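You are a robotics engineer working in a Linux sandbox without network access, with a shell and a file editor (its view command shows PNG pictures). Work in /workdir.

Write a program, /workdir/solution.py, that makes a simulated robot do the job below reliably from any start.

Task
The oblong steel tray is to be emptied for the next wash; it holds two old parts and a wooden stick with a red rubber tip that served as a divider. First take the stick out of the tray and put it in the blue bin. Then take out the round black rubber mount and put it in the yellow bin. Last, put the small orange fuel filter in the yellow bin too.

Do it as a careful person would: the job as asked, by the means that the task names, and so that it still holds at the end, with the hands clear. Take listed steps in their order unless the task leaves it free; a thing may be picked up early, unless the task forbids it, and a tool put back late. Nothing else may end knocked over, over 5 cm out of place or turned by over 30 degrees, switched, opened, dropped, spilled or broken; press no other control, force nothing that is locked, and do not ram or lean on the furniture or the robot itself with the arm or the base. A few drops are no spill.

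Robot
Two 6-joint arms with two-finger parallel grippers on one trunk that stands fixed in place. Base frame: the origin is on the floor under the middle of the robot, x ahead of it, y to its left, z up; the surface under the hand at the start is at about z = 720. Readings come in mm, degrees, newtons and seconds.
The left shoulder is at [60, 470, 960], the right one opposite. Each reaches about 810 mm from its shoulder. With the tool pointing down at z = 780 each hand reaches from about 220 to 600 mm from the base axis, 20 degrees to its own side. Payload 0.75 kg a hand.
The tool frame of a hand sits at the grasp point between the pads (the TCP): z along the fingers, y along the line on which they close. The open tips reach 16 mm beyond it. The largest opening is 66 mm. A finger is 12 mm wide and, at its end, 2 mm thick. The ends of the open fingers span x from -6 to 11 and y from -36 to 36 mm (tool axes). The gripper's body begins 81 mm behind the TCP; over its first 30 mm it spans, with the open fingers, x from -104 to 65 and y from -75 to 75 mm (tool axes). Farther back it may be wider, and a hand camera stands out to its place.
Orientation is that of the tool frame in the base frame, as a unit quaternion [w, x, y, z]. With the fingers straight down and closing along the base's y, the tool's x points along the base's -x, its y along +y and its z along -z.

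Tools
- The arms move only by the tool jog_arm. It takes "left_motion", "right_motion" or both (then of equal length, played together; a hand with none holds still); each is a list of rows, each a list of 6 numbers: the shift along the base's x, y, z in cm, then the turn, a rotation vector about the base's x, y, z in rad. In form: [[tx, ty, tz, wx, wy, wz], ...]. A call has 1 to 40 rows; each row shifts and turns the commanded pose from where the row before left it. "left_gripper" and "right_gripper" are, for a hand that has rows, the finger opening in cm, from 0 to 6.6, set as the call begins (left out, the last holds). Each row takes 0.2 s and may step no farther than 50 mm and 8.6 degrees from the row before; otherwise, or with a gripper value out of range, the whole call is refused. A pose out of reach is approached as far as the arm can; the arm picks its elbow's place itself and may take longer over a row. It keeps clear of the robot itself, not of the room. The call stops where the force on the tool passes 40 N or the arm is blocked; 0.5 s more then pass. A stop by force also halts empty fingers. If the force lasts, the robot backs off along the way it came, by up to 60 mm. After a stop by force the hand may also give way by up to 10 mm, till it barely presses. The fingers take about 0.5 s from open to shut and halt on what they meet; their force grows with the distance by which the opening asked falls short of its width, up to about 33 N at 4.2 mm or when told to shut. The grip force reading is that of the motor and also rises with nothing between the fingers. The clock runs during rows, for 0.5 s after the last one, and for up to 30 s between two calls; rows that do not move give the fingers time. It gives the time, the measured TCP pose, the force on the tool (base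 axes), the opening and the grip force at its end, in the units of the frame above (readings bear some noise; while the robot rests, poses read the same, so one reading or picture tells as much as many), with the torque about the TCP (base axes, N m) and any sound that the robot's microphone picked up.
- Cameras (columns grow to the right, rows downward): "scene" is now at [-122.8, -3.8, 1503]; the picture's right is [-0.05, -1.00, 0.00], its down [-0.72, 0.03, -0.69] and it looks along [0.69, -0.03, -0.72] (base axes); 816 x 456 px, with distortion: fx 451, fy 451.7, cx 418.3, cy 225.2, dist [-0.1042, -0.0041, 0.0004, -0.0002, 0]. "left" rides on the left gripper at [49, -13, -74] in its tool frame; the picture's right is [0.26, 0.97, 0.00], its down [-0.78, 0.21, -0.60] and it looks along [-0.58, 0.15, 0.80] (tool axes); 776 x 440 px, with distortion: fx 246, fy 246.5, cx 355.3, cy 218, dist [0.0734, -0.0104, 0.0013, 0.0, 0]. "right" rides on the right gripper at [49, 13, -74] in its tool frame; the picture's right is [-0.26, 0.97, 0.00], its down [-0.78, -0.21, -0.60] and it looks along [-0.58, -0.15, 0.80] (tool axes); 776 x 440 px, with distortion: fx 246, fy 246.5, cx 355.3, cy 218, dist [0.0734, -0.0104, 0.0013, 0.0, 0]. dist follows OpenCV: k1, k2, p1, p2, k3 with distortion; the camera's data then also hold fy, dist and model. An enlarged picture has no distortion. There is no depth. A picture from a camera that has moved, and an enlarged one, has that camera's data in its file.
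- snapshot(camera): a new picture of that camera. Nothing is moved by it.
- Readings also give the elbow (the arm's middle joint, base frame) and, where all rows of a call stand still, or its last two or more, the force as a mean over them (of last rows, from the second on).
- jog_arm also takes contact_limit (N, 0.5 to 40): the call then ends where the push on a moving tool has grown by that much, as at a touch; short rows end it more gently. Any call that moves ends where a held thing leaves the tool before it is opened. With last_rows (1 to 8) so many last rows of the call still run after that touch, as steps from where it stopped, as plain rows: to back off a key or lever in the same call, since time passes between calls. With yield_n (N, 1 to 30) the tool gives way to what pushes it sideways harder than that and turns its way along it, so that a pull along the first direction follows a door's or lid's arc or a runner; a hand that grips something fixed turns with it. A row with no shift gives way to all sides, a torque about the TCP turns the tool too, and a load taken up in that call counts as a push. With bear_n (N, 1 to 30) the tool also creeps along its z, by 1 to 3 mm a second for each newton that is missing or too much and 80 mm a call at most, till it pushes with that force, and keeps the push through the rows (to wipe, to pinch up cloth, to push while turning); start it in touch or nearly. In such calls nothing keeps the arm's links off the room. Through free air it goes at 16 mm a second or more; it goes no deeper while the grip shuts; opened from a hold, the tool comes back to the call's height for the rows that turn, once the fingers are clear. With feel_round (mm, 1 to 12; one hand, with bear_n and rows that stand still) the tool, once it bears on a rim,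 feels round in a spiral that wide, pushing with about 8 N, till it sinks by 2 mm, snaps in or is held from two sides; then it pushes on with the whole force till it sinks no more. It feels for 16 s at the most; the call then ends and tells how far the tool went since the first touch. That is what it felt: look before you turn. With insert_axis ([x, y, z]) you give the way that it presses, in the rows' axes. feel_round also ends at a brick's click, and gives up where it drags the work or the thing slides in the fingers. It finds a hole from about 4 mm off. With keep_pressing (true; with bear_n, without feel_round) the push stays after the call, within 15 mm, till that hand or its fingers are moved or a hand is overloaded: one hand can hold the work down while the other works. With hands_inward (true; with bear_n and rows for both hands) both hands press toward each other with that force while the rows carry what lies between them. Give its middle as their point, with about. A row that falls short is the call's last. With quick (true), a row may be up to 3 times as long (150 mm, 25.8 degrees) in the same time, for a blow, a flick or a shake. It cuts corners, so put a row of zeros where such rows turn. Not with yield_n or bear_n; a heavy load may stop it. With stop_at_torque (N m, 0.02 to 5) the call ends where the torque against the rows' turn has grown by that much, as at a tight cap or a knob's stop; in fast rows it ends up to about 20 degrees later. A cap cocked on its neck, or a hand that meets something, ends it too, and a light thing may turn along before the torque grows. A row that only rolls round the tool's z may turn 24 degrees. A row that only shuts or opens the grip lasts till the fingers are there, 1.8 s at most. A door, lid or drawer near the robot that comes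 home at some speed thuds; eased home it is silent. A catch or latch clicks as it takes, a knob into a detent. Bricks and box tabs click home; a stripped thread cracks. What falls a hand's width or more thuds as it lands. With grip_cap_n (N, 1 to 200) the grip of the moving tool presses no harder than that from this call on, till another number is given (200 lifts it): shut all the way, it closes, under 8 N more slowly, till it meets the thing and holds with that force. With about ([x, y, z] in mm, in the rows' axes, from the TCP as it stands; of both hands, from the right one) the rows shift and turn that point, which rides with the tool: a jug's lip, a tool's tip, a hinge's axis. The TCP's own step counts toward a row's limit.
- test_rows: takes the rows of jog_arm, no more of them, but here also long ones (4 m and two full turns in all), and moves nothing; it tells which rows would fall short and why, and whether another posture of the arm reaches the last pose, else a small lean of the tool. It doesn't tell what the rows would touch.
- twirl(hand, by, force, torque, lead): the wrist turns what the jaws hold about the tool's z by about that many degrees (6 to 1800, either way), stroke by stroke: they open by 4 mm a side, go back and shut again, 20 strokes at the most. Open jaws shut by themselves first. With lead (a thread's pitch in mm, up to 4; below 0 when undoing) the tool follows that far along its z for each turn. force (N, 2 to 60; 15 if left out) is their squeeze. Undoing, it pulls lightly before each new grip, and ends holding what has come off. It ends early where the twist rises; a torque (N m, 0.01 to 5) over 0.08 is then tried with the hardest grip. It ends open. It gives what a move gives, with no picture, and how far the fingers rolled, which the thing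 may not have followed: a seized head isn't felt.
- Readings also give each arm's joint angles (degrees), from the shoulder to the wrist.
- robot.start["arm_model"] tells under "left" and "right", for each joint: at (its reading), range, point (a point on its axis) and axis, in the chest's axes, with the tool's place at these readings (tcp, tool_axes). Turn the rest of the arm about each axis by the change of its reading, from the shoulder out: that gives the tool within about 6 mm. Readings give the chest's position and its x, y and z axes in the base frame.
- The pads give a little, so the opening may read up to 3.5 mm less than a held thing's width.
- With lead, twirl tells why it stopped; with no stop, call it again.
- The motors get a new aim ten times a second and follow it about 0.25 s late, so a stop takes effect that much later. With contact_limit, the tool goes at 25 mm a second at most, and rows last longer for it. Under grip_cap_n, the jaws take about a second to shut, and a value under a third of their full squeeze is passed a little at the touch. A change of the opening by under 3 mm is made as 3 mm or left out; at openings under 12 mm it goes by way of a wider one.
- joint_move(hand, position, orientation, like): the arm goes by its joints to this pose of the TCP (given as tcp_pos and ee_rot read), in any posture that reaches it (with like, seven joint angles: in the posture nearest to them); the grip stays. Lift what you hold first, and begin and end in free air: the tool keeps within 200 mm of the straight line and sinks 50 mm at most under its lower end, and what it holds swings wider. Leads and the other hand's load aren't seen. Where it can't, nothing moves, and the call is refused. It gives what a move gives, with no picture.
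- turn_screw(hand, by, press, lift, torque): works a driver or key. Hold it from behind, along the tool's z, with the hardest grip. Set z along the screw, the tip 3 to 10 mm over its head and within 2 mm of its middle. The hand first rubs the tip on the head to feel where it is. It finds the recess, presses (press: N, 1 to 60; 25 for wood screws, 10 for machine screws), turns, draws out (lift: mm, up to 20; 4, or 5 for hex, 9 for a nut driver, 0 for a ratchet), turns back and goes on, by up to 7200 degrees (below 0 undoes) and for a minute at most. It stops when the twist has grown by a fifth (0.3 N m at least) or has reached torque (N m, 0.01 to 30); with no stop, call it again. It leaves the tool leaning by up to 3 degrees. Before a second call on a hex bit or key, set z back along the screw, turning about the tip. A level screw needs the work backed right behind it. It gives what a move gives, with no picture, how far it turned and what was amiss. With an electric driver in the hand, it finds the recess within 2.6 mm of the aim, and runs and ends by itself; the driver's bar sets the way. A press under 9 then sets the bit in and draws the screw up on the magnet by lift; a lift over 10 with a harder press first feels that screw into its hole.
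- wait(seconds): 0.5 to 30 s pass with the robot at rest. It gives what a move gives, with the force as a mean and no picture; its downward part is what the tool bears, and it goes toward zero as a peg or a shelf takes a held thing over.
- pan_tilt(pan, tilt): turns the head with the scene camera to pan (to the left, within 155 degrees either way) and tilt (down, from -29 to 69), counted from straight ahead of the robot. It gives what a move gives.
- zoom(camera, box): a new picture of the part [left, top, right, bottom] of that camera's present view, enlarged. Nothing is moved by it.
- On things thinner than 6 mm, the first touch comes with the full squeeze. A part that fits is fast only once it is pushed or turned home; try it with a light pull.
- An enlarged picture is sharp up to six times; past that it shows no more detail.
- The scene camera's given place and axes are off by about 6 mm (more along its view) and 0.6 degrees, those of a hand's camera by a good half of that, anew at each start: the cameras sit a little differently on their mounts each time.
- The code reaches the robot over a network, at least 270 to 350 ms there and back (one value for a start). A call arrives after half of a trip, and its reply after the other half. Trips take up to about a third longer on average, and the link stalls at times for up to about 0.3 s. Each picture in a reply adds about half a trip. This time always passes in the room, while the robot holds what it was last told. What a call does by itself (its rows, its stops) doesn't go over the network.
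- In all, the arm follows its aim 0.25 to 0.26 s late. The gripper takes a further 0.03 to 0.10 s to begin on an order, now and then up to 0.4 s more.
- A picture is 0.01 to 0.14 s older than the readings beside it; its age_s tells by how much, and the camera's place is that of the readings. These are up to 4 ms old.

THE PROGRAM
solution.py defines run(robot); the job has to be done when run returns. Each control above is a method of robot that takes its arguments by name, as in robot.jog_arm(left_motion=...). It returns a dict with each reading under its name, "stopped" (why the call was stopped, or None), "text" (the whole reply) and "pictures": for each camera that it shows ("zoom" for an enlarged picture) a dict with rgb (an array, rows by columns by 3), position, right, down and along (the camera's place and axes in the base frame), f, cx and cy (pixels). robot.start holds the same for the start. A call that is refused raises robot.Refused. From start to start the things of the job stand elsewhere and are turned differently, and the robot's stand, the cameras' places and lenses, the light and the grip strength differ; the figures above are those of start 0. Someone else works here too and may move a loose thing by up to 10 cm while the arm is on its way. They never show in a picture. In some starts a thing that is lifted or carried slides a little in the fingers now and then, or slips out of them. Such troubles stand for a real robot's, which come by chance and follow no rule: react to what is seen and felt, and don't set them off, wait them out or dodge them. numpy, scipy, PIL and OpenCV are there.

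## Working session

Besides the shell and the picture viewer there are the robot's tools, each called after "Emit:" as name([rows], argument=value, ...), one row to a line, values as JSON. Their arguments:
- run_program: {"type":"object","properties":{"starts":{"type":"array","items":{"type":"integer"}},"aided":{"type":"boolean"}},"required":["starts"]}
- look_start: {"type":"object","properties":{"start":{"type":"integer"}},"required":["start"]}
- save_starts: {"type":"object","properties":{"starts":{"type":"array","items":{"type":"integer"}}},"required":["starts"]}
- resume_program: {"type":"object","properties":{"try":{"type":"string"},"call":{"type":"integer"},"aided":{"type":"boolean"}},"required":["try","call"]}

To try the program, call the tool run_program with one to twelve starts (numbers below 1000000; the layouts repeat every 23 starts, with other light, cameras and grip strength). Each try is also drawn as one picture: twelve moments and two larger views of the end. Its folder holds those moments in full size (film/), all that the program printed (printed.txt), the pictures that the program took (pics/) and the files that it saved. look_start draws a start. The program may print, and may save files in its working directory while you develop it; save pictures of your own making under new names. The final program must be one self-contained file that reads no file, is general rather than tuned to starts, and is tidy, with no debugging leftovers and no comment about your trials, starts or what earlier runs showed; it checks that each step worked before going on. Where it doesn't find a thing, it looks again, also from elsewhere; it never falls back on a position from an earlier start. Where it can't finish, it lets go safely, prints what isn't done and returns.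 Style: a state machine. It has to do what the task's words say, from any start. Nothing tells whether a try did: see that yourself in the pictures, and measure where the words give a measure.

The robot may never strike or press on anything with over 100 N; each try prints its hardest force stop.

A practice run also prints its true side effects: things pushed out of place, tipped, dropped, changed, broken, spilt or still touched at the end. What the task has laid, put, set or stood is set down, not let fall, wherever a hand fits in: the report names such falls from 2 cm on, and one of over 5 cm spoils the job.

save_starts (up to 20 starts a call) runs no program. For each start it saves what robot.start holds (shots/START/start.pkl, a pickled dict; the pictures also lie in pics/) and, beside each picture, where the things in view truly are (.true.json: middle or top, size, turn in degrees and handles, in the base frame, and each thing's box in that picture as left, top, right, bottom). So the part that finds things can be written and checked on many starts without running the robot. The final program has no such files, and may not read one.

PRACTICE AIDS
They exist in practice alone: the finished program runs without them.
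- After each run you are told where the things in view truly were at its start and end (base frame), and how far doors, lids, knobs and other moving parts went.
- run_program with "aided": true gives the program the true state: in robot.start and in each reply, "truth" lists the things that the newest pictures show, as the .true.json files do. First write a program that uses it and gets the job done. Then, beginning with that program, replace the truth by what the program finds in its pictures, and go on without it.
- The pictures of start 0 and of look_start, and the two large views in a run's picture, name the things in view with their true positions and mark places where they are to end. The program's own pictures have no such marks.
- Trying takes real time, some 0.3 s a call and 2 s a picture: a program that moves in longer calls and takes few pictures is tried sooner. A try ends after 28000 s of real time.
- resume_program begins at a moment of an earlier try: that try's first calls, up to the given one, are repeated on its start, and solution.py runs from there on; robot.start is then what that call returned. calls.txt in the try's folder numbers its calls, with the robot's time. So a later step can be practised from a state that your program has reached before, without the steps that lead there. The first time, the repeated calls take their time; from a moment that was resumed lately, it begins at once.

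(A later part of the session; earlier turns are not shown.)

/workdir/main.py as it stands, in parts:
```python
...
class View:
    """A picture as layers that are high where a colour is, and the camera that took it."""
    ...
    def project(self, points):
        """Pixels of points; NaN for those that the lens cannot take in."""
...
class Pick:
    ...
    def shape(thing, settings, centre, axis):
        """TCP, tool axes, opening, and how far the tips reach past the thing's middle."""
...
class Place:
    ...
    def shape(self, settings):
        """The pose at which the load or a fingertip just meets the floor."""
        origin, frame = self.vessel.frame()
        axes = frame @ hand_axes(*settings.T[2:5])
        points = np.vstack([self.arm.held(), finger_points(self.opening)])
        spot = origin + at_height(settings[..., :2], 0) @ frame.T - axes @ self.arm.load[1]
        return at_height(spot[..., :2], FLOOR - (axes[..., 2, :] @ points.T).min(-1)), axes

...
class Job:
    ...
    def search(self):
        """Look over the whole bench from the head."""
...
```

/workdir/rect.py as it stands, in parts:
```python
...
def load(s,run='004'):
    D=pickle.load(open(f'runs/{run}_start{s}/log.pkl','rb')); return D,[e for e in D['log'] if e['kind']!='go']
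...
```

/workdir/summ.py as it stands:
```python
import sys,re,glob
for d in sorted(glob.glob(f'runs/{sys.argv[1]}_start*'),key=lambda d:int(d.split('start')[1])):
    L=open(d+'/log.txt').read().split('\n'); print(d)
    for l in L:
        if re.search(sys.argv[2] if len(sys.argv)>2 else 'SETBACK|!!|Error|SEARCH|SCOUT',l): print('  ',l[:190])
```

Emit:
run_program(starts=[0,2,4,7,9,10,11,26,24,28,29,31], aided=true)

```text
start 0: the program ran to its end; ended at 370 s after 176 calls; force stops 1, the hardest at 48 N; side effects: none; picture: runs/009_start0/film.png
truly, at the start (base frame, mm): lapping stick middle [467.0, 84.0, 733.0], turned -90.0 degrees; parts bin middle [318.0, -219.0, 782.0], turned -1.0 degrees; rubber engine mount middle [471.0, 21.0, 744.0], turned -90.0 degrees; parts bin middle [471.0, 406.0, 782.0], turned -18.0 degrees; orange fuel filter middle [387.0, 29.0, 733.0], turned -90.0 degrees; steel wash tray middle [420.0, 60.0, 741.0], turned -90.0 degrees; T-handle scraper middle [782.0, 99.0, 914.0], turned 177.0 degrees; cylinder head middle [800.0, 233.0, 960.0], turned -90.0 degrees
truly, at the end (base frame, mm): lapping stick middle [328.0, -222.0, 733.0], turned 166.0 degrees; parts bin middle [318.0, -219.0, 783.0], turned -1.0 degrees; rubber engine mount middle [485.0, 386.0, 744.0], turned -29.0 degrees; parts bin middle [473.0, 402.0, 782.0], turned -18.0 degrees; orange fuel filter middle [420.0, 376.0, 733.0], turned 98.0 degrees
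t=369 picks=4 setbacks=1 left=0

start 2: the program ran to its end; ended at 348 s after 159 calls; force stops 0; side effects: none; picture: runs/009_start2/film.png
truly, at the start (base frame, mm): lapping stick middle [517.0, 84.0, 733.0], turned -90.0 degrees; parts bin middle [431.0, -178.0, 782.0], turned 88.0 degrees; rubber engine mount middle [521.0, 21.0, 744.0], turned -90.0 degrees; parts bin middle [512.0, 348.0, 782.0], turned 95.0 degrees; orange fuel filter middle [437.0, 29.0, 733.0], turned -90.0 degrees; steel wash tray middle [470.0, 60.0, 741.0], turned -90.0 degrees; T-handle scraper middle [832.0, 99.0, 914.0], turned 177.0 degrees
truly, at the end (base frame, mm): lapping stick middle [458.0, -150.0, 733.0], turned 65.0 degrees; parts bin middle [432.0, -178.0, 783.0], turned 88.0 degrees; rubber engine mount middle [546.0, 325.0, 744.0], turned -108.0 degrees; parts bin middle [519.0, 350.0, 782.0], turned 95.0 degrees; orange fuel filter middle [473.0, 360.0, 733.0], turned 24.0 degrees
t=348 picks=4 setbacks=0 left=0

start 4: the program ran to its end; ended at 311 s after 158 calls; force stops 0; side effects: none; picture: runs/009_start4/film.png
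truly, at the start (base frame, mm): lapping stick middle [467.0, 84.0, 733.0], turned -90.0 degrees; parts bin middle [386.0, -285.0, 782.0], turned -147.0 degrees; rubber engine mount middle [471.0, 21.0, 744.0], turned -90.0 degrees; parts bin middle [338.0, 312.0, 782.0], turned 173.0 degrees; orange fuel filter middle [387.0, 29.0, 733.0], turned -90.0 degrees; steel wash tray middle [420.0, 60.0, 741.0], turned -90.0 degrees; T-handle scraper middle [782.0, 99.0, 914.0], turned 177.0 degrees; cylinder head middle [800.0, 233.0, 960.0], turned -90.0 degrees; cream-handled pick middle [785.0, 73.0, 913.0], turned -6.0 degrees; split pin middle [677.0, 155.0, 721.0], turned -152.0 degrees; small rag middle [748.0, -203.0, 898.0], its own corners [[687.0, -173.0, 891.0], [709.0, -247.0, 877.0], [809.0, -234.0, 909.0], [790.0, -155.0, 901.0]], 79% lying open; narrow oily rag middle [767.0, -104.0, 901.0], its own corners [[691.0, -115.0, 887.0], [762.0, -181.0, 896.0], [837.0, -97.0, 921.0], [763.0, -31.0, 916.0]], 76% lying open
truly, at the end (base frame, mm): lapping stick middle [398.0, -280.0, 733.0], turned -131.0 degrees; parts bin middle [387.0, -284.0, 783.0], turned -147.0 degrees; rubber engine mount middle [362.0, 315.0, 744.0], turned -38.0 degrees; parts bin middle [341.0, 313.0, 782.0], turned 173.0 degrees; orange fuel filter middle [370.0, 379.0, 733.0], turned -95.0 degrees
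t=311 picks=4 setbacks=0 left=0

start 7: the program ran to its end; ended at 330 s after 158 calls; force stops 0; side effects: none; picture: runs/009_start7/film.png
truly, at the start (base frame, mm): lapping stick middle [517.0, 84.0, 733.0], turned -90.0 degrees; parts bin middle [509.0, -255.0, 782.0], turned 132.0 degrees; rubber engine mount middle [521.0, 21.0, 744.0], turned -90.0 degrees; parts bin middle [358.0, 277.0, 782.0], turned 109.0 degrees; orange fuel filter middle [437.0, 29.0, 733.0], turned -90.0 degrees; steel wash tray middle [470.0, 60.0, 741.0], turned -90.0 degrees
truly, at the end (base frame, mm): lapping stick middle [531.0, -254.0, 733.0], turned -70.0 degrees; parts bin middle [509.0, -255.0, 783.0], turned 132.0 degrees; rubber engine mount middle [357.0, 255.0, 744.0], turned -94.0 degrees; parts bin middle [359.0, 276.0, 782.0], turned 109.0 degrees; orange fuel filter middle [404.0, 320.0, 734.0], turned 20.0 degrees
t=330 picks=4 setbacks=0 left=0

start 9: the program ran to its end; ended at 420 s after 198 calls; force stops 0; side effects: none; picture: runs/009_start9/film.png
truly, at the start (base frame, mm): lapping stick middle [517.0, 134.0, 733.0], turned -90.0 degrees; parts bin middle [476.0, -246.0, 782.0], turned 2.0 degrees; rubber engine mount middle [521.0, 71.0, 744.0], turned -90.0 degrees; parts bin middle [443.0, 330.0, 782.0], turned 85.0 degrees; orange fuel filter middle [437.0, 79.0, 733.0], turned -90.0 degrees; steel wash tray middle [470.0, 110.0, 741.0], turned -90.0 degrees
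truly, at the end (base frame, mm): lapping stick middle [495.0, -251.0, 733.0], turned -21.0 degrees; parts bin middle [476.0, -246.0, 783.0], turned 2.0 degrees; rubber engine mount middle [455.0, 309.0, 744.0], turned -114.0 degrees; parts bin middle [439.0, 330.0, 782.0], turned 85.0 degrees; orange fuel filter middle [488.0, 361.0, 733.0], turned -20.0 degrees
t=419 picks=5 setbacks=0 left=0

start 10: the program ran to its end; ended at 335 s after 159 calls; force stops 0; side effects: none; picture: runs/009_start10/film.png
truly, at the start (base frame, mm): lapping stick middle [467.0, 84.0, 733.0], turned -90.0 degrees; parts bin middle [351.0, -266.0, 782.0], turned -157.0 degrees; rubber engine mount middle [471.0, 21.0, 744.0], turned -90.0 degrees; parts bin middle [425.0, 409.0, 782.0], turned -63.0 degrees; orange fuel filter middle [387.0, 29.0, 733.0], turned -90.0 degrees; steel wash tray middle [420.0, 60.0, 741.0], turned -90.0 degrees; T-handle scraper middle [782.0, 99.0, 914.0], turned 177.0 degrees; cylinder head middle [800.0, 233.0, 960.0], turned -90.0 degrees
truly, at the end (base frame, mm): lapping stick middle [346.0, -257.0, 733.0], turned 5.0 degrees; parts bin middle [352.0, -266.0, 783.0], turned -157.0 degrees; rubber engine mount middle [416.0, 375.0, 744.0], turned -71.0 degrees; parts bin middle [426.0, 408.0, 782.0], turned -63.0 degrees; orange fuel filter middle [433.0, 443.0, 733.0], turned 17.0 degrees
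t=335 picks=4 setbacks=0 left=0

start 11: the program ran to its end; ended at 336 s after 166 calls; force stops 0; side effects: none; picture: runs/009_start11/film.png
truly, at the start (base frame, mm): lapping stick middle [467.0, 84.0, 733.0], turned -90.0 degrees; parts bin middle [474.0, -204.0, 782.0], turned -69.0 degrees; rubber engine mount middle [471.0, 21.0, 744.0], turned -90.0 degrees; parts bin middle [367.0, 312.0, 782.0], turned -103.0 degrees; orange fuel filter middle [387.0, 29.0, 733.0], turned -90.0 degrees; steel wash tray middle [420.0, 60.0, 741.0], turned -90.0 degrees; T-handle scraper middle [782.0, 99.0, 914.0], turned 177.0 degrees; small rag middle [748.0, -203.0, 898.0], its own corners [[687.0, -173.0, 891.0], [709.0, -247.0, 877.0], [809.0, -234.0, 909.0], [790.0, -155.0, 901.0]], 79% lying open; narrow oily rag middle [767.0, -104.0, 901.0], its own corners [[691.0, -115.0, 887.0], [762.0, -181.0, 896.0], [837.0, -97.0, 921.0], [763.0, -31.0, 916.0]], 76% lying open
truly, at the end (base frame, mm): lapping stick middle [470.0, -195.0, 733.0], turned -57.0 degrees; parts bin middle [474.0, -204.0, 783.0], turned -69.0 degrees; rubber engine mount middle [357.0, 287.0, 744.0], turned -112.0 degrees; parts bin middle [365.0, 312.0, 782.0], turned -103.0 degrees; orange fuel filter middle [320.0, 351.0, 733.0], turned -18.0 degrees
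t=336 picks=4 setbacks=0 left=0

start 26: the program ran to its end; ended at 332 s after 158 calls; force stops 0; side effects: none; picture: runs/009_start26/film.png
truly, at the start (base frame, mm): lapping stick middle [467.0, 84.0, 733.0], turned -90.0 degrees; parts bin middle [399.0, -193.0, 782.0], turned -118.0 degrees; rubber engine mount middle [471.0, 21.0, 744.0], turned -90.0 degrees; parts bin middle [457.0, 411.0, 782.0], turned 122.0 degrees; orange fuel filter middle [387.0, 29.0, 733.0], turned -90.0 degrees; steel wash tray middle [420.0, 60.0, 741.0], turned -90.0 degrees
truly, at the end (base frame, mm): lapping stick middle [376.0, -212.0, 733.0], turned -140.0 degrees; parts bin middle [399.0, -193.0, 783.0], turned -118.0 degrees; rubber engine mount middle [478.0, 389.0, 744.0], turned -72.0 degrees; parts bin middle [454.0, 410.0, 783.0], turned 123.0 degrees; orange fuel filter middle [501.0, 465.0, 734.0], turned 15.0 degrees
truly, parts that move: scooter wheel turns from 0 (shut) to 360 (open) degrees: 0 at the start, 0 to 0 on the way, 0 at the end
t=332 picks=4 setbacks=0 left=0

start 24: the program ran to its end; ended at 364 s after 173 calls; force stops 1, the hardest at 40 N; side effects: none; picture: runs/009_start24/film.png
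truly, at the start (base frame, mm): lapping stick middle [517.0, 134.0, 733.0], turned -90.0 degrees; parts bin middle [371.0, -102.0, 782.0], turned -77.0 degrees; rubber engine mount middle [521.0, 71.0, 744.0], turned -90.0 degrees; parts bin middle [548.0, 360.0, 782.0], turned -175.0 degrees; orange fuel filter middle [437.0, 79.0, 733.0], turned -90.0 degrees; steel wash tray middle [470.0, 110.0, 741.0], turned -90.0 degrees; T-handle scraper middle [832.0, 149.0, 914.0], turned 177.0 degrees
truly, at the end (base frame, mm): lapping stick middle [371.0, -89.0, 733.0], turned -62.0 degrees; parts bin middle [371.0, -102.0, 783.0], turned -77.0 degrees; rubber engine mount middle [573.0, 359.0, 744.0], turned -18.0 degrees; parts bin middle [553.0, 355.0, 783.0], turned -175.0 degrees; orange fuel filter middle [516.0, 415.0, 734.0], turned 117.0 degrees
t=364 picks=5 setbacks=1 left=0

start 28: the program ran to its end; ended at 333 s after 164 calls; force stops 0; side effects: none; picture: runs/009_start28/film.png
truly, at the start (base frame, mm): lapping stick middle [517.0, 84.0, 733.0], turned -90.0 degrees; parts bin middle [416.0, -207.0, 782.0], turned 178.0 degrees; rubber engine mount middle [521.0, 21.0, 744.0], turned -90.0 degrees; parts bin middle [530.0, 280.0, 782.0], turned 81.0 degrees; orange fuel filter middle [437.0, 29.0, 733.0], turned -90.0 degrees; steel wash tray middle [470.0, 60.0, 741.0], turned -90.0 degrees
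truly, at the end (base frame, mm): lapping stick middle [446.0, -213.0, 733.0], turned -164.0 degrees; parts bin middle [416.0, -207.0, 783.0], turned 178.0 degrees; rubber engine mount middle [554.0, 251.0, 744.0], turned -120.0 degrees; parts bin middle [530.0, 280.0, 782.0], turned 81.0 degrees; orange fuel filter middle [521.0, 315.0, 733.0], turned 4.0 degrees
t=333 picks=4 setbacks=0 left=0

start 29: the program ran to its end; ended at 325 s after 165 calls; force stops 0; side effects: none; picture: runs/009_start29/film.png
truly, at the start (base frame, mm): lapping stick middle [467.0, 84.0, 733.0], turned -90.0 degrees; parts bin middle [321.0, -268.0, 782.0], turned -164.0 degrees; rubber engine mount middle [471.0, 21.0, 744.0], turned -90.0 degrees; parts bin middle [515.0, 322.0, 782.0], turned 131.0 degrees; orange fuel filter middle [387.0, 29.0, 733.0], turned -90.0 degrees; steel wash tray middle [420.0, 60.0, 741.0], turned -90.0 degrees
truly, at the end (base frame, mm): lapping stick middle [325.0, -287.0, 733.0], turned 40.0 degrees; parts bin middle [321.0, -268.0, 783.0], turned -164.0 degrees; rubber engine mount middle [537.0, 304.0, 744.0], turned -62.0 degrees; parts bin middle [518.0, 321.0, 782.0], turned 131.0 degrees; orange fuel filter middle [545.0, 373.0, 733.0], turned 26.0 degrees
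truly, parts that move: scooter wheel turns from 0 (shut) to 360 (open) degrees: 0 at the start, 0 to 0 on the way, 0 at the end
t=325 picks=4 setbacks=0 left=0

start 31: the program ran to its end; ended at 245 s after 124 calls; force stops 0; side effects: none; picture: runs/009_start31/film.png
truly, at the start (base frame, mm): lapping stick middle [467.0, 34.0, 733.0], turned -90.0 degrees; parts bin middle [396.0, -235.0, 782.0], turned -105.0 degrees; rubber engine mount middle [471.0, -29.0, 744.0], turned -90.0 degrees; parts bin middle [433.0, 290.0, 782.0], turned 70.0 degrees; orange fuel filter middle [387.0, -21.0, 733.0], turned -90.0 degrees; steel wash tray middle [420.0, 10.0, 741.0], turned -90.0 degrees
truly, at the end (base frame, mm): lapping stick middle [407.0, -230.0, 733.0], turned -81.0 degrees; parts bin middle [397.0, -234.0, 783.0], turned -105.0 degrees; rubber engine mount middle [426.0, 256.0, 744.0], turned -125.0 degrees; parts bin middle [434.0, 289.0, 782.0], turned 71.0 degrees; orange fuel filter middle [487.0, 301.0, 734.0], turned -28.0 degrees; hammer middle [329.0, 726.0, 738.0], turned 113.0 degrees
t=245 picks=3 setbacks=0 left=0
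```

```bash
cd /workdir && python summ.py 009 'SETBACK|!!|Error|SEARCH|SCOUT|REPLAN' | cut -c1-220; for s in 0 24; do grep -B14 -A8 '!!' runs/009_start$s/log.txt | cut -c1-150; echo; done
```

```text
runs/009_start0
    153.0 #71    !! jog_arm stopped in row 3 (right hand): the force on the tool passed its limit at 48 N (the readings are from after the stop); the commanded pose is now the measured one []
    153.0 #71    SETBACK the right arm stopped in row 3 (right hand): the force on the tool passed its limit at 48 N (the readings are from after the stop); the commanded pose is now the measur
runs/009_start2
runs/009_start4
runs/009_start7
    317.6 #155 SCOUT fuel filter
runs/009_start9
runs/009_start10
runs/009_start11
runs/009_start24
     39.0 #17    !! jog_arm stopped in row 3 (left hand): the force on the tool passed its limit at 40 N (the readings are from after the stop); the commanded pose is now the measured one []
     39.0 #17    SETBACK the left arm stopped in row 3 (left hand): the force on the tool passed its limit at 40 N (the readings are from after the stop); the commanded pose is now the measured
runs/009_start26
runs/009_start28
runs/009_start29
runs/009_start31
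 136.3 #61     > r [ 323 -263  903] err [-1.3 -0.3 -2.1] rot 0.5 yaw 72 lean 1 w 13.7
 136.3 #62    find blue bin 1.02 [ 322.9 -219.2   -0. ] old 1.02
 136.3 #63    look right mark 42 shift [5.8 6.7 2.6] skew [-1.1 -5.5  6.6] lens [-3.  1. -3.]
 141.8 #64      truth stick [327.0, -223.0, 809.0] yaw 159.0 tilt 82
 141.8 #64     > r [ 323 -263  830] err [-1.9 -0.2 -0.1] rot 0.5 yaw 72 lean 1 w 13.7
 141.8 #65    find blue bin 0.96 [ 322.5 -218.9   -0.8] old 0.92
 141.8 #66    look right mark 25 shift [8.6 6.2 2. ] skew [-0.8 -4.6  6.6] lens [-3.  1. -3.]
 146.7 #67      truth stick [325.0, -222.0, 765.0] yaw 159.0 tilt 82
 146.7 #67     > r [ 323 -263  784] err [-0.4 -1.1  0.4] rot 0.5 yaw 72 lean 1 w 13.7
 148.2 #68      truth stick [325.0, -221.0, 760.0] yaw 160.0 tilt 82
 148.2 #68     > r [ 323 -263  779] err [-0.6 -0.2 -0.2] rot 0.0 yaw 72 lean 1 w 13.7
 149.7 #69      truth stick [324.0, -221.0, 755.0] yaw 160.0 tilt 82
 149.7 #69     > r [ 323 -263  774] err [-0.4  0.3  0.3] rot 0.2 yaw 72 lean 1 w 13.7
 151.3 #70     > r [ 323 -263  769] err [0.  1.8 5.1] rot 1.0 yaw 72 lean 1 w 13.7
 153.0 #71    !! jog_arm stopped in row 3 (right hand): the force on the tool passed its limit at 48 N (the readings are from after the stop); the com
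 153.0 #71    SETBACK the right arm stopped in row 3 (right hand): the force on the tool passed its limit at 48 N (the readings are from after the sto
 153.0 #71 PRINT lower: the right arm stopped in row 3 (right hand): the force on the tool passed its limit at 48 N (the readings are from after the s
 153.0 #71 RECOVER stick
 153.0 #71 CARRY stick
 156.5 #72      truth stick [330.0, -222.0, 904.0] yaw 159.0 tilt 82
 156.5 #72     > r [ 323 -261  925] err [ 1.8 -0.5 -1.1] rot 0.7 yaw 74 lean 0 w 13.7
 156.5 #72    place right blue bin cost 8.0 [ 323.8 -263.   770.5] [11.5 -3.1] [74.9  0.1  1. ]
 158.6 #73      truth stick [326.0, -221.0, 906.0] yaw 161.0 tilt 82

  21.0 #8     fingers l 40 -> 39.1 [439.  139.5 896.8]
  21.0 #9    look left mark 78 shift [-3.6 -5.2  0.5] skew [-0.2 -3.6 -3.2] lens [-1.  2.  2.]
  21.0 #9    spot stick 1.06 [512.7 139.5 733.5] [1. 0. 0.]
  21.0 #9 ALIGN stick
  26.4 #10     > l [468 139 815] err [-2.2  0.7 -1.9] rot 0.2 yaw 0 lean 2 w 39.1
  26.4 #11    look left mark 52 shift [-4.3 -5.3 -0.4] skew [ 0.  -3.5 -3.5] lens [-1.  3.  3.]
  26.4 #11    spot stick 1.09 [512.7 138.2 733.5] [1. 0. 0.]
  30.0 #12     > l [468 138 776] err [-0.1  0.7  4.2] rot 0.5 yaw 0 lean 2 w 39.1
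  30.0 #13    look left mark 41 shift [-7.4 -6.5  1.2] skew [ 0.2 -3.4 -3.8] lens [-2.  3.  4.]
  30.0 #13    spot stick 1.11 [511.5 137.  733.5] [1. 0. 0.]
  30.0 #13 GRASP stick
  34.2 #14     > l [466 137 749] err [ 1.   1.7 -2.2] rot 0.7 yaw 0 lean 2 w 39.1
  35.6 #15     > l [466 137 741] err [ 0.9 -0.2  1. ] rot 0.2 yaw 0 lean 2 w 39.1
  37.2 #16     > l [466 137 737] err [ 1.3 -0.2  4.8] rot 0.7 yaw 0 lean 2 w 39.3
  39.0 #17    !! jog_arm stopped in row 3 (left hand): the force on the tool passed its limit at 40 N (the readings are from after the stop); the comm
  39.0 #17    SETBACK the left arm stopped in row 3 (left hand): the force on the tool passed its limit at 40 N (the readings are from after the stop)
  39.0 #17 PRINT grasp: the left arm stopped in row 3 (left hand): the force on the tool passed its limit at 40 N (the readings are from after the sto
  39.0 #17 RECOVER stick
  42.5 #18     > l [468 136 896] err [ 2.3 -2.2 -4.4] rot 0.3 yaw 0 lean 1 w 39.1
  42.5 #18 SURVEY stick
  46.8 #19     > l [ 330  470 1070] err [-0.2 -1.  11.5] rot 1.4 yaw -0 lean 0 w 39.1
  48.1 #20     > l [ 330  470 1070] err [ 3.3  0.1 -1.4] rot 0.5 yaw -0 lean 0 w 39.1
  48.1 #21    find tray 1.01 [468.2 114.6 -90.2] old 1.01
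```

```bash
cd /workdir && grep -E "pick |place |^ *[0-9.]+ #[0-9]+ (CHOOSE|GRASP)" runs/009_start9/log.txt | cut -c1-140; python - <<'EOF'
import glob,re
for d in sorted(glob.glob('runs/009_*')):
    L=open(d+'/log.txt').read().split('\n'); out=[]; st=''
    for l in L:
        m=re.search(r'#\d+ ([A-Z_]+) ',l)
        if m and m[1] not in('PRINT',): st=m[1]
        if st=='VERIFY' and 'spot' in l: out.append(re.search(r' (\d\.\d\d) ',l)[1])
    old=[float(re.search(r'old (\S+)',l)[1]) for l in L if 'old' in l and 'find' in l and 'bin' in l]
    print(d,out,'min old %.2f'%min(old))
EOF
```

```text
   8.7 #5 CHOOSE stick
   8.7 #5    pick right stick cost 209.8 [475.5 142.7 743.4] [ 27.8  14.3 -34.4] [-50.  10.] depth 3.6
   8.7 #5    pick left stick cost 1.2 [485.2 145.6 741.4] [-30.7  -2.9  -3.4] [-46.8  26. ] depth 8.1
  29.7 #13 GRASP stick
  46.3 #21    place left tray cost 24.4 [469.4 149.9 748.1] [-2.2 57.2] [129.5   1.2  -8.8]
  90.0 #41 CHOOSE stick
  90.0 #41    pick right stick cost 15.2 [397.1  90.  742.1] [ -5.3   3.2 -24.5] [48.1 20.6] depth 6.5
  90.0 #41    pick left stick cost 0.6 [472.7 150.8 740.1] [-16.1   0.2  -0.2] [-45.  26.] depth 9.4
 112.1 #51 GRASP stick
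 130.2 #60    place left tray cost 24.7 [403.2  94.  763.8] [-1.8 56.2] [133.2   3.4 -13. ]
 169.5 #76 CHOOSE stick
 169.5 #76    pick right stick cost 14.2 [402.8  87.3 742.2] [ 33.9   3.9 -23.9] [-45.2  16.3] depth 6.5
 169.5 #76    pick left stick cost 1.9 [470.3 152.5 740.8] [-10.8   1.7  -1.2] [45. 26.] depth 8.7
 191.7 #84 GRASP stick
 207.0 #91    place right blue bin cost 10.1 [ 495.6 -284.6  775.4] [14.6 -1.8] [71.8  0.8 -9.5]
 251.9 #115 CHOOSE stick
 258.8 #119 CHOOSE rubber mount
 258.8 #119    pick left rubber mount cost 8.4 [542.4  75.  748.7] [-70.7   0.5 -19.8] [ 0. 26.] depth 11.0
 258.8 #119    pick right rubber mount cost 73.5 [541.6  70.9 748.1] [ 68.   -5.2 -34.4] [ 0. 26.] depth 11.0
 279.8 #128 GRASP rubber mount
 293.9 #134    place left yellow bin cost 10.1 [465.9 325.1 750.6] [-22.2 -12.3] [-179.5    0.    -9.5]
 335.2 #158 CHOOSE rubber mount
 342.0 #161 CHOOSE fuel filter
 342.0 #161    pick left fuel filter cost 1.6 [450.2  86.1 741.6] [37.6 -2.6 -5.4] [-7.  25.1] depth 6.9
 342.0 #161    pick right fuel filter cost 29.9 [445.5  82.9 744. ] [ 17.9  11.8 -26.3] [-7. 10.] depth 2.9
 361.7 #169 GRASP fuel filter
 376.6 #176    place left yellow bin cost 9.7 [511.2 365.4 742.7] [ 31.7 -59.5] [-16.4   2.6  -7.1]
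 414.2 #197 CHOOSE fuel filter
runs/009_start0 ['0.99', '0.80', '0.70'] min old 0.88
runs/009_start10 ['0.99', '0.81', '0.73'] min old 0.81
runs/009_start11 ['1.04', '0.96', '0.72'] min old 0.75
runs/009_start2 ['0.94', '0.91', '0.69'] min old 0.91
runs/009_start24 ['1.01', '0.81', '0.72'] min old 0.77
runs/009_start26 ['0.97', '0.81', '0.59'] min old 0.84
runs/009_start28 ['0.98', '0.84', '0.68'] min old 0.80
runs/009_start29 ['1.04', '0.78', '0.55'] min old 0.83
runs/009_start31 ['0.99', '0.87', '0.69'] min old 0.81
runs/009_start4 ['1.04', '0.76', '0.72'] min old 0.83
runs/009_start7 ['1.03', '0.95', '0.55'] min old 0.93
runs/009_start9 ['1.10', '0.98', '0.69'] min old 0.91
```

```bash
cd /workdir && cat > t_touch.py <<'EOF'
import pickle,glob,sys,re,numpy as np
np.set_printoptions(precision=0,suppress=True,linewidth=200)
for d in sorted(glob.glob(f'runs/{sys.argv[1]}_*'))[int(sys.argv[2]):int(sys.argv[3])]:
    C=pickle.load(open(d+'/calls.pkl','rb')); L=open(d+'/log.txt').read().split('\n')
    print(d); st=''; seq=[]
    for l in L:
        m=re.search(r'#\d+ ([A-Z_]+) (.*)',l)
        if m and m[1]!='PRINT':
            if seq and st.split()[0] in('GRASP','LOWER'): print('  %-12s'%st[:12],' '.join(seq[-7:]))
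            st=m[1]+' '+m[2].split(' ')[-1]; seq=[]
        m=re.search(r'#(\d+) +> (\w) \[(.*?)\] err \[(.*?)\]',l)
        if m:
            r=C[int(m[1])-1][2]; side={'l':'left','r':'right'}[m[2]]
            z=float(m[3].split()[2]); e=float(m[4].split()[2])
            seq.append('%d%+.0f(%.0fN)'%(z-700,e,r[side+'_contact_force'][2]))
        m=re.search(r'#(\d+) +fingers (\w) 0 ',l)
        if m:
            r=C[int(m[1])-1][2]; side={'l':'left','r':'right'}[m[2]]
            seq.append('shut(%.0fN)'%r[side+'_contact_force'][2])
EOF
python t_touch.py 009 0 7
```

```text
runs/009_start0
  GRASP stick  49-0(5N) 44+0(7N) 39+4(13N) 39+5(16N) 45-0(-2N) shut(0N)
  LOWER stick  58+1(4N) 55-1(5N) 49+0(6N) 44-0(5N) 39+4(8N) 38+5(12N) 44-1(-4N)
  GRASP stick  49+0(5N) 45+2(9N) 42+5(12N) 42+5(14N) 48-1(-1N) shut(0N)
  LOWER stick  221+3(-1N) 203-2(7N) 130-0(6N) 84+0(7N) 79-0(6N) 74+0(9N) 69+5(26N)
  LOWER stick  131+0(6N) 85+0(6N) 80-0(5N) 75+2(11N) 72+4(18N) 71+4(28N) 77-0(3N)
  GRASP mount  57+2(5N) 54-2(5N) 49-1(6N) shut(5N)
  LOWER mount  59+1(5N) 55+0(5N) 50-0(5N) 45+0(8N) 41+4(13N) 41+3(12N) 45-1(-7N)
  GRASP filter 49-0(6N) 44+1(7N) 40+5(14N) 40+5(19N) 46-0(-1N) shut(0N)
  LOWER filter 60+0(5N) 55+1(6N) 51-1(6N) 45+0(7N) 40+4(15N) 40+5(20N) 45-0(0N)
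runs/009_start10
  GRASP stick  49-1(6N) 43+1(5N) 39+1(7N) 36+4(13N) 36+4(19N) 41-1(-2N) shut(-1N)
  LOWER stick  55-0(6N) 50-1(3N) 44+1(4N) 40-0(6N) 35+4(11N) 34+5(14N) 39-0(-1N)
  GRASP stick  49-0(5N) 44-1(5N) 38+1(7N) 36+4(9N) 36+3(13N) 40-1(-4N) shut(-0N)
  LOWER stick  85+0(6N) 80-0(6N) 75+1(7N) 71+0(6N) 66+5(12N) 66+4(18N) 71-1(-2N)
  GRASP mount  57+1(5N) 53-4(5N) shut(4N)
  LOWER mount  66+1(5N) 62-0(6N) 57-2(5N) 50+0(6N) 45+4(12N) 44+4(22N) 49-1(-5N)
  GRASP filter 49+0(6N) 44-0(5N) 38+5(15N) 38+5(18N) 45-1(-1N) shut(-1N)
  LOWER filter 59-0(6N) 53-1(6N) 47+2(6N) 45+0(5N) 40+4(22N) 39+4(29N) 43-1(4N)
runs/009_start11
  GRASP stick  49+3(4N) 47-2(4N) 40+1(8N) 36+5(12N) 36+5(12N) 42-1(-3N) shut(0N)
  LOWER stick  56-2(5N) 50+0(5N) 45-1(4N) 39+1(7N) 35+5(12N) 35+5(18N) 41-1(-2N)
  GRASP stick  51-0(4N) 45+0(5N) 40+2(8N) 38+4(11N) 38+4(14N) 43-1(0N) shut(-0N)
  LOWER stick  84-0(6N) 79+0(5N) 75+0(5N) 70+0(7N) 65+5(16N) 65+5(19N) 71-0(-1N)
  GRASP mount  57-0(5N) 52+1(6N) 49+0(5N) shut(5N)
  LOWER mount  54+0(6N) 50-0(6N) 44+0(5N) 41+2(12N) 41+2(23N) 41+2(26N) 43-0(-3N)
  GRASP filter 49+3(5N) 47-1(3N) 41+1(6N) 37+5(12N) 37+5(12N) 43-1(-3N) shut(0N)
  LOWER filter 57-1(6N) 51-1(6N) 46+0(7N) 41+1(9N) 37+5(22N) 37+5(29N) 42-1(-4N)
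runs/009_start2
  GRASP stick  45-0(4N) 40+1(5N) 36+3(7N) 36+3(12N) 36+3(15N) 41-1(-2N) shut(-0N)
  LOWER stick  59-1(5N) 53+1(5N) 49+2(6N) 46-2(5N) 39+4(9N) 39+5(15N) 44-1(-4N)
  GRASP stick  50+2(5N) 46-1(5N) 40+0(5N) 37+4(8N) 37+4(9N) 41-1(-5N) shut(-0N)
  LOWER stick  130-3(5N) 84+0(4N) 80+1(4N) 76-1(2N) 70+3(10N) 67+5(17N) 74-1(-2N)
  GRASP mount  57-4(4N) 49-1(6N) shut(5N)
  LOWER mount  112+0(4N) 66+0(5N) 62-1(5N) 56-1(5N) 51+4(10N) 50+4(14N) 56-1(-4N)
  GRASP filter 50+0(5N) 45-1(6N) 39+1(5N) 37+0(5N) shut(4N)
  LOWER filter 52-1(4N) 46-0(6N) 41+1(5N) 37+2(8N) 34+5(13N) 33+5(21N) 39-1(3N)
runs/009_start24
  GRASP stick  49-2(6N) 41+1(5N) 37+5(13N)
  GRASP stick  49-4(6N) 40+3(10N) 38+5(13N) 44-1(-3N) shut(0N)
  LOWER stick  111-1(3N) 75+0(5N) 71+1(5N) 67+0(5N) 62+1(5N) 58-1(4N) 52-0(5N)
  GRASP stick  50-0(6N) 45+3(5N) 43-0(5N) 38+4(9N) 37+4(9N) 42-0(-6N) shut(0N)
  LOWER stick  89+1(6N) 86-1(6N) 80+1(6N) 76-1(8N) 70+5(19N) 70+5(28N) 76-0(4N)
  GRASP mount  57+0(5N) 52+0(6N) 49+0(4N) shut(6N)
  LOWER mount  65+3(5N) 63-2(5N) 55-1(3N) 49+1(9N) 46+5(10N) 45+5(13N) 51-1(-4N)
  GRASP filter 49+1(5N) 46-1(4N) 40+1(5N) 36+4(11N) 36+4(12N) 41-1(9N) shut(6N)
  LOWER filter 174-2(-5N) 101+1(5N) 55+0(4N) 50-0(4N) 45+3(10N) 44+5(18N) 49-1(-2N)
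runs/009_start26
  GRASP stick  49-1(6N) 42+0(6N) 38+4(9N) 37+5(15N) 42-1(-2N) shut(-0N)
  LOWER stick  55-1(4N) 49-0(5N) 44+1(5N) 40+2(7N) 36+5(14N) 36+5(19N) 42-1(-1N)
  GRASP stick  49-0(6N) 43+1(5N) 40+4(8N) 39+5(16N) 45-1(-4N) shut(-0N)
  LOWER stick  131+1(5N) 85-1(4N) 78+1(4N) 74+0(7N) 70+5(15N) 69+5(22N) 75-1(-2N)
  GRASP mount  57-0(6N) 51-0(5N) 49-0(5N) shut(4N)
  LOWER mount  111-0(5N) 65+0(6N) 60-1(5N) 54-0(5N) 49+4(12N) 48+4(18N) 53-1(-5N)
  GRASP filter 49-0(5N) 44-0(4N) 38+5(8N) 38+5(13N) 44-1(-3N) shut(0N)
  LOWER filter 58+0(5N) 54-1(6N) 48+2(5N) 45+1(7N) 41+5(17N) 41+4(20N) 46-1(-0N)
runs/009_start28
  GRASP stick  49-1(5N) 44+2(5N) 41-1(5N) 36+4(11N) 36+4(15N) 42-1(-1N) shut(1N)
  LOWER stick  53+2(5N) 50-2(4N) 43+2(5N) 40+1(4N) 36+3(10N) 34+5(12N) 40-1(-2N)
  GRASP stick  50-0(4N) 45-0(5N) 40+1(6N) 37+4(8N) 37+4(9N) 42-1(7N) shut(7N)
  LOWER stick  132-0(6N) 86+0(6N) 81-0(5N) 76-1(4N) 70+3(8N) 68+5(8N) 74-0(-3N)
  GRASP mount  57+3(5N) 54-1(5N) 49-3(5N) shut(4N)
  LOWER mount  63+0(4N) 58-2(4N) 52+2(4N) 49+2(4N) 45+3(5N) 43+5(14N) 49-1(-3N)
  GRASP filter 50-2(6N) 43+2(7N) 40+5(9N) 40+5(11N) 46-1(-3N) shut(-0N)
  LOWER filter 59+0(5N) 54-1(4N) 48-0(5N) 43+2(8N) 40+5(14N) 40+5(18N) 45-1(0N)
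```

```bash
cd /workdir && cat > data.py <<'EOF'
import pickle,glob,numpy as np,cv2,importlib
import main as M
def load(pat, keep=lambda s:True):
    out=[]
    for f in sorted(glob.glob(f'runs/{pat}/spots.pkl')):
        for s in pickle.load(open(f,'rb')):
            s['run']=f.split('/')[1]
            if keep(s): out.append(s)
    return out
def view(s):
    rgb=cv2.imdecode(s['png'],1); K=s['lens']
    v=M.View(dict(rgb=rgb,position=s['eye'],right=s['axes'][:,0],down=s['axes'][:,1],along=s['axes'][:,2],f=K[0,0],fy=K[1,1],cx=K[0,2],cy=K[1,2],dist=s['dist']),s['cast'])
    m=np.unpackbits(s['mask'])[:rgb.shape[0]*rgb.shape[1]].reshape(rgb.shape[:2])>0
    for l in v.layers.values(): l[m]=np.nan
    return v
def crop(im,v,c,r=50,z=3):
    u=np.nan_to_num(v.project(c[None])[0]).round().astype(int).clip(0,np.array(im.shape[1::-1])-1)
    p=cv2.copyMakeBorder(im,r,r,r,r,cv2.BORDER_CONSTANT); return cv2.resize(p[u[1]:u[1]+2*r,u[0]:u[0]+2*r],None,fx=z,fy=z,interpolation=cv2.INTER_LINEAR)
def sheet(ims,cols):
    ims=ims+[np.zeros_like(ims[0])]*(-len(ims)%cols)
    return np.vstack([np.hstack(ims[i:i+cols]) for i in range(0,len(ims),cols)])
def gray(l): return cv2.cvtColor((np.nan_to_num(l).clip(0,1)*255).astype(np.uint8),cv2.COLOR_GRAY2BGR)
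def label(im,t): cv2.putText(im,t,(2,12),0,0.45,(255,0,255),1); return im
EOF
python - <<'EOF'
from data import *
S=load('009_*',lambda s:s['state']=='verify' and s['thing']=='fuel filter')
ims=[]
for s in S:
    v=view(s); c=s['fit'][1]
    ims+= [label(crop(v.rgb[...,::-1],v,c,36,3),s['run'][9:]+' %.2f'%s['fit'][0]), crop(gray(v.layers['orange']),v,c,36,3)]
cv2.imwrite('v/m.png',sheet(ims,6))
EOF
```

```text
(no output)
```

View /workdir/v/m.png

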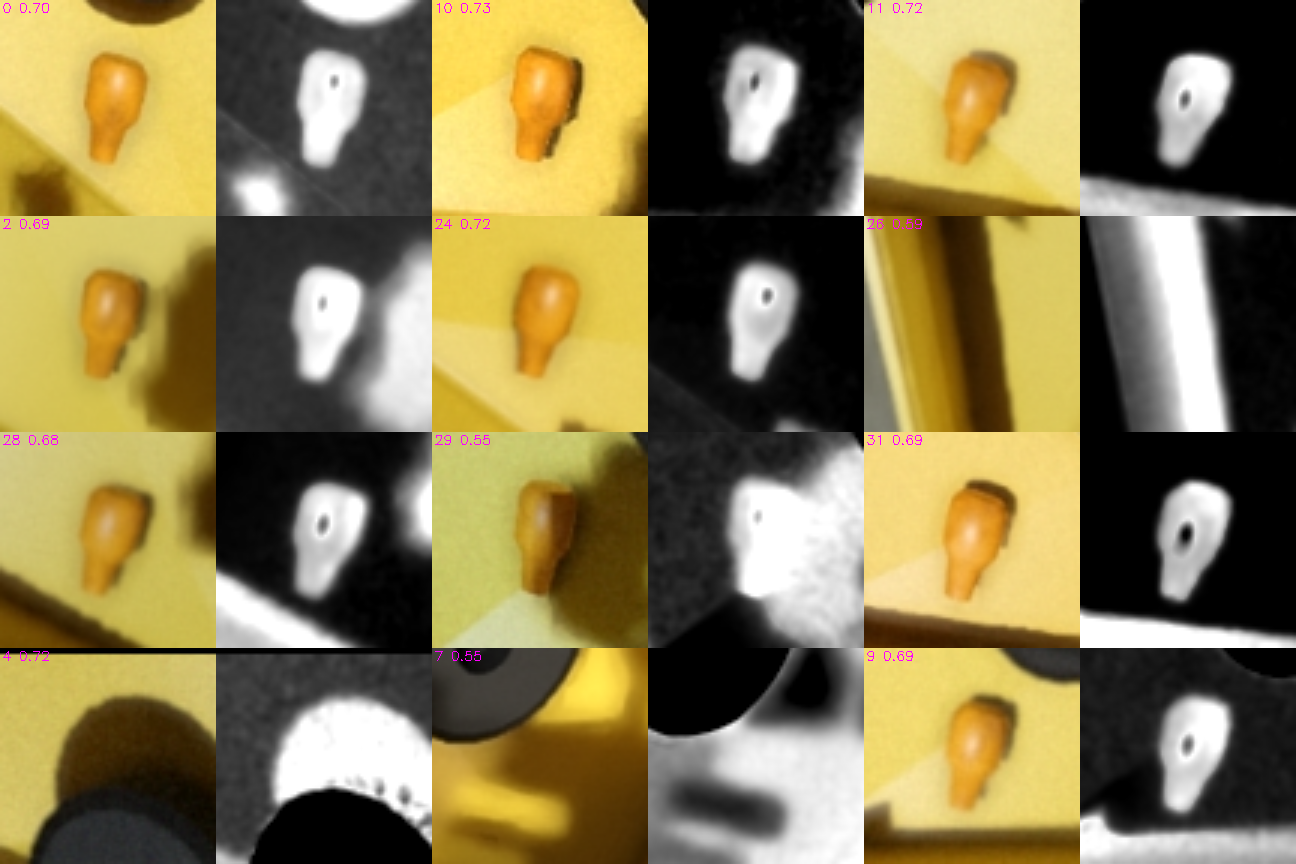

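```bash
cd /workdir && cat >> data.py <<'EOF'
def true_spot(s, name=None):
    t=s['truth'].get((name or s['thing']).split()[-1])
    if not t: return None
    c=np.array(t['centre'],float); best=None
    for k,p in zip(('tray','blue','yellow'),s['vessels']):
        if k in s['truth']:
            o=np.array(s['truth'][k]['centre'][:2]); d=np.linalg.norm(o-c[:2])
            if np.linalg.norm(p[:2]-o)<25 and (best is None or d<best[0]): best=d,p[:2]-o
    if best: c[:2]+=best[1]
    return c
EOF
python - <<'EOF'
from data import *
S=load('009_*',lambda s:s['state'] in('verify','scout') and s['thing']=='fuel filter')
ims=[]
for s in S:
    v=view(s); c=true_spot(s)
    rgb=cv2.GaussianBlur(v.rgb.astype(np.float32),(0,0),1)/s['cast']+6
    R,G,B=cv2.split(np.log(rgb))
    g=lambda k:gray((R-G+k*(R-5.4))/0.6+0.1)
    ims+= [label(crop(v.rgb[...,::-1],v,c,90,1.4),s['run'][9:]), crop(g(0.25),v,c,90,1.4), crop(g(0.4),v,c,90,1.4)]
cv2.imwrite('v/m.png',sheet(ims,6))
EOF
```

```text
(no output)
```

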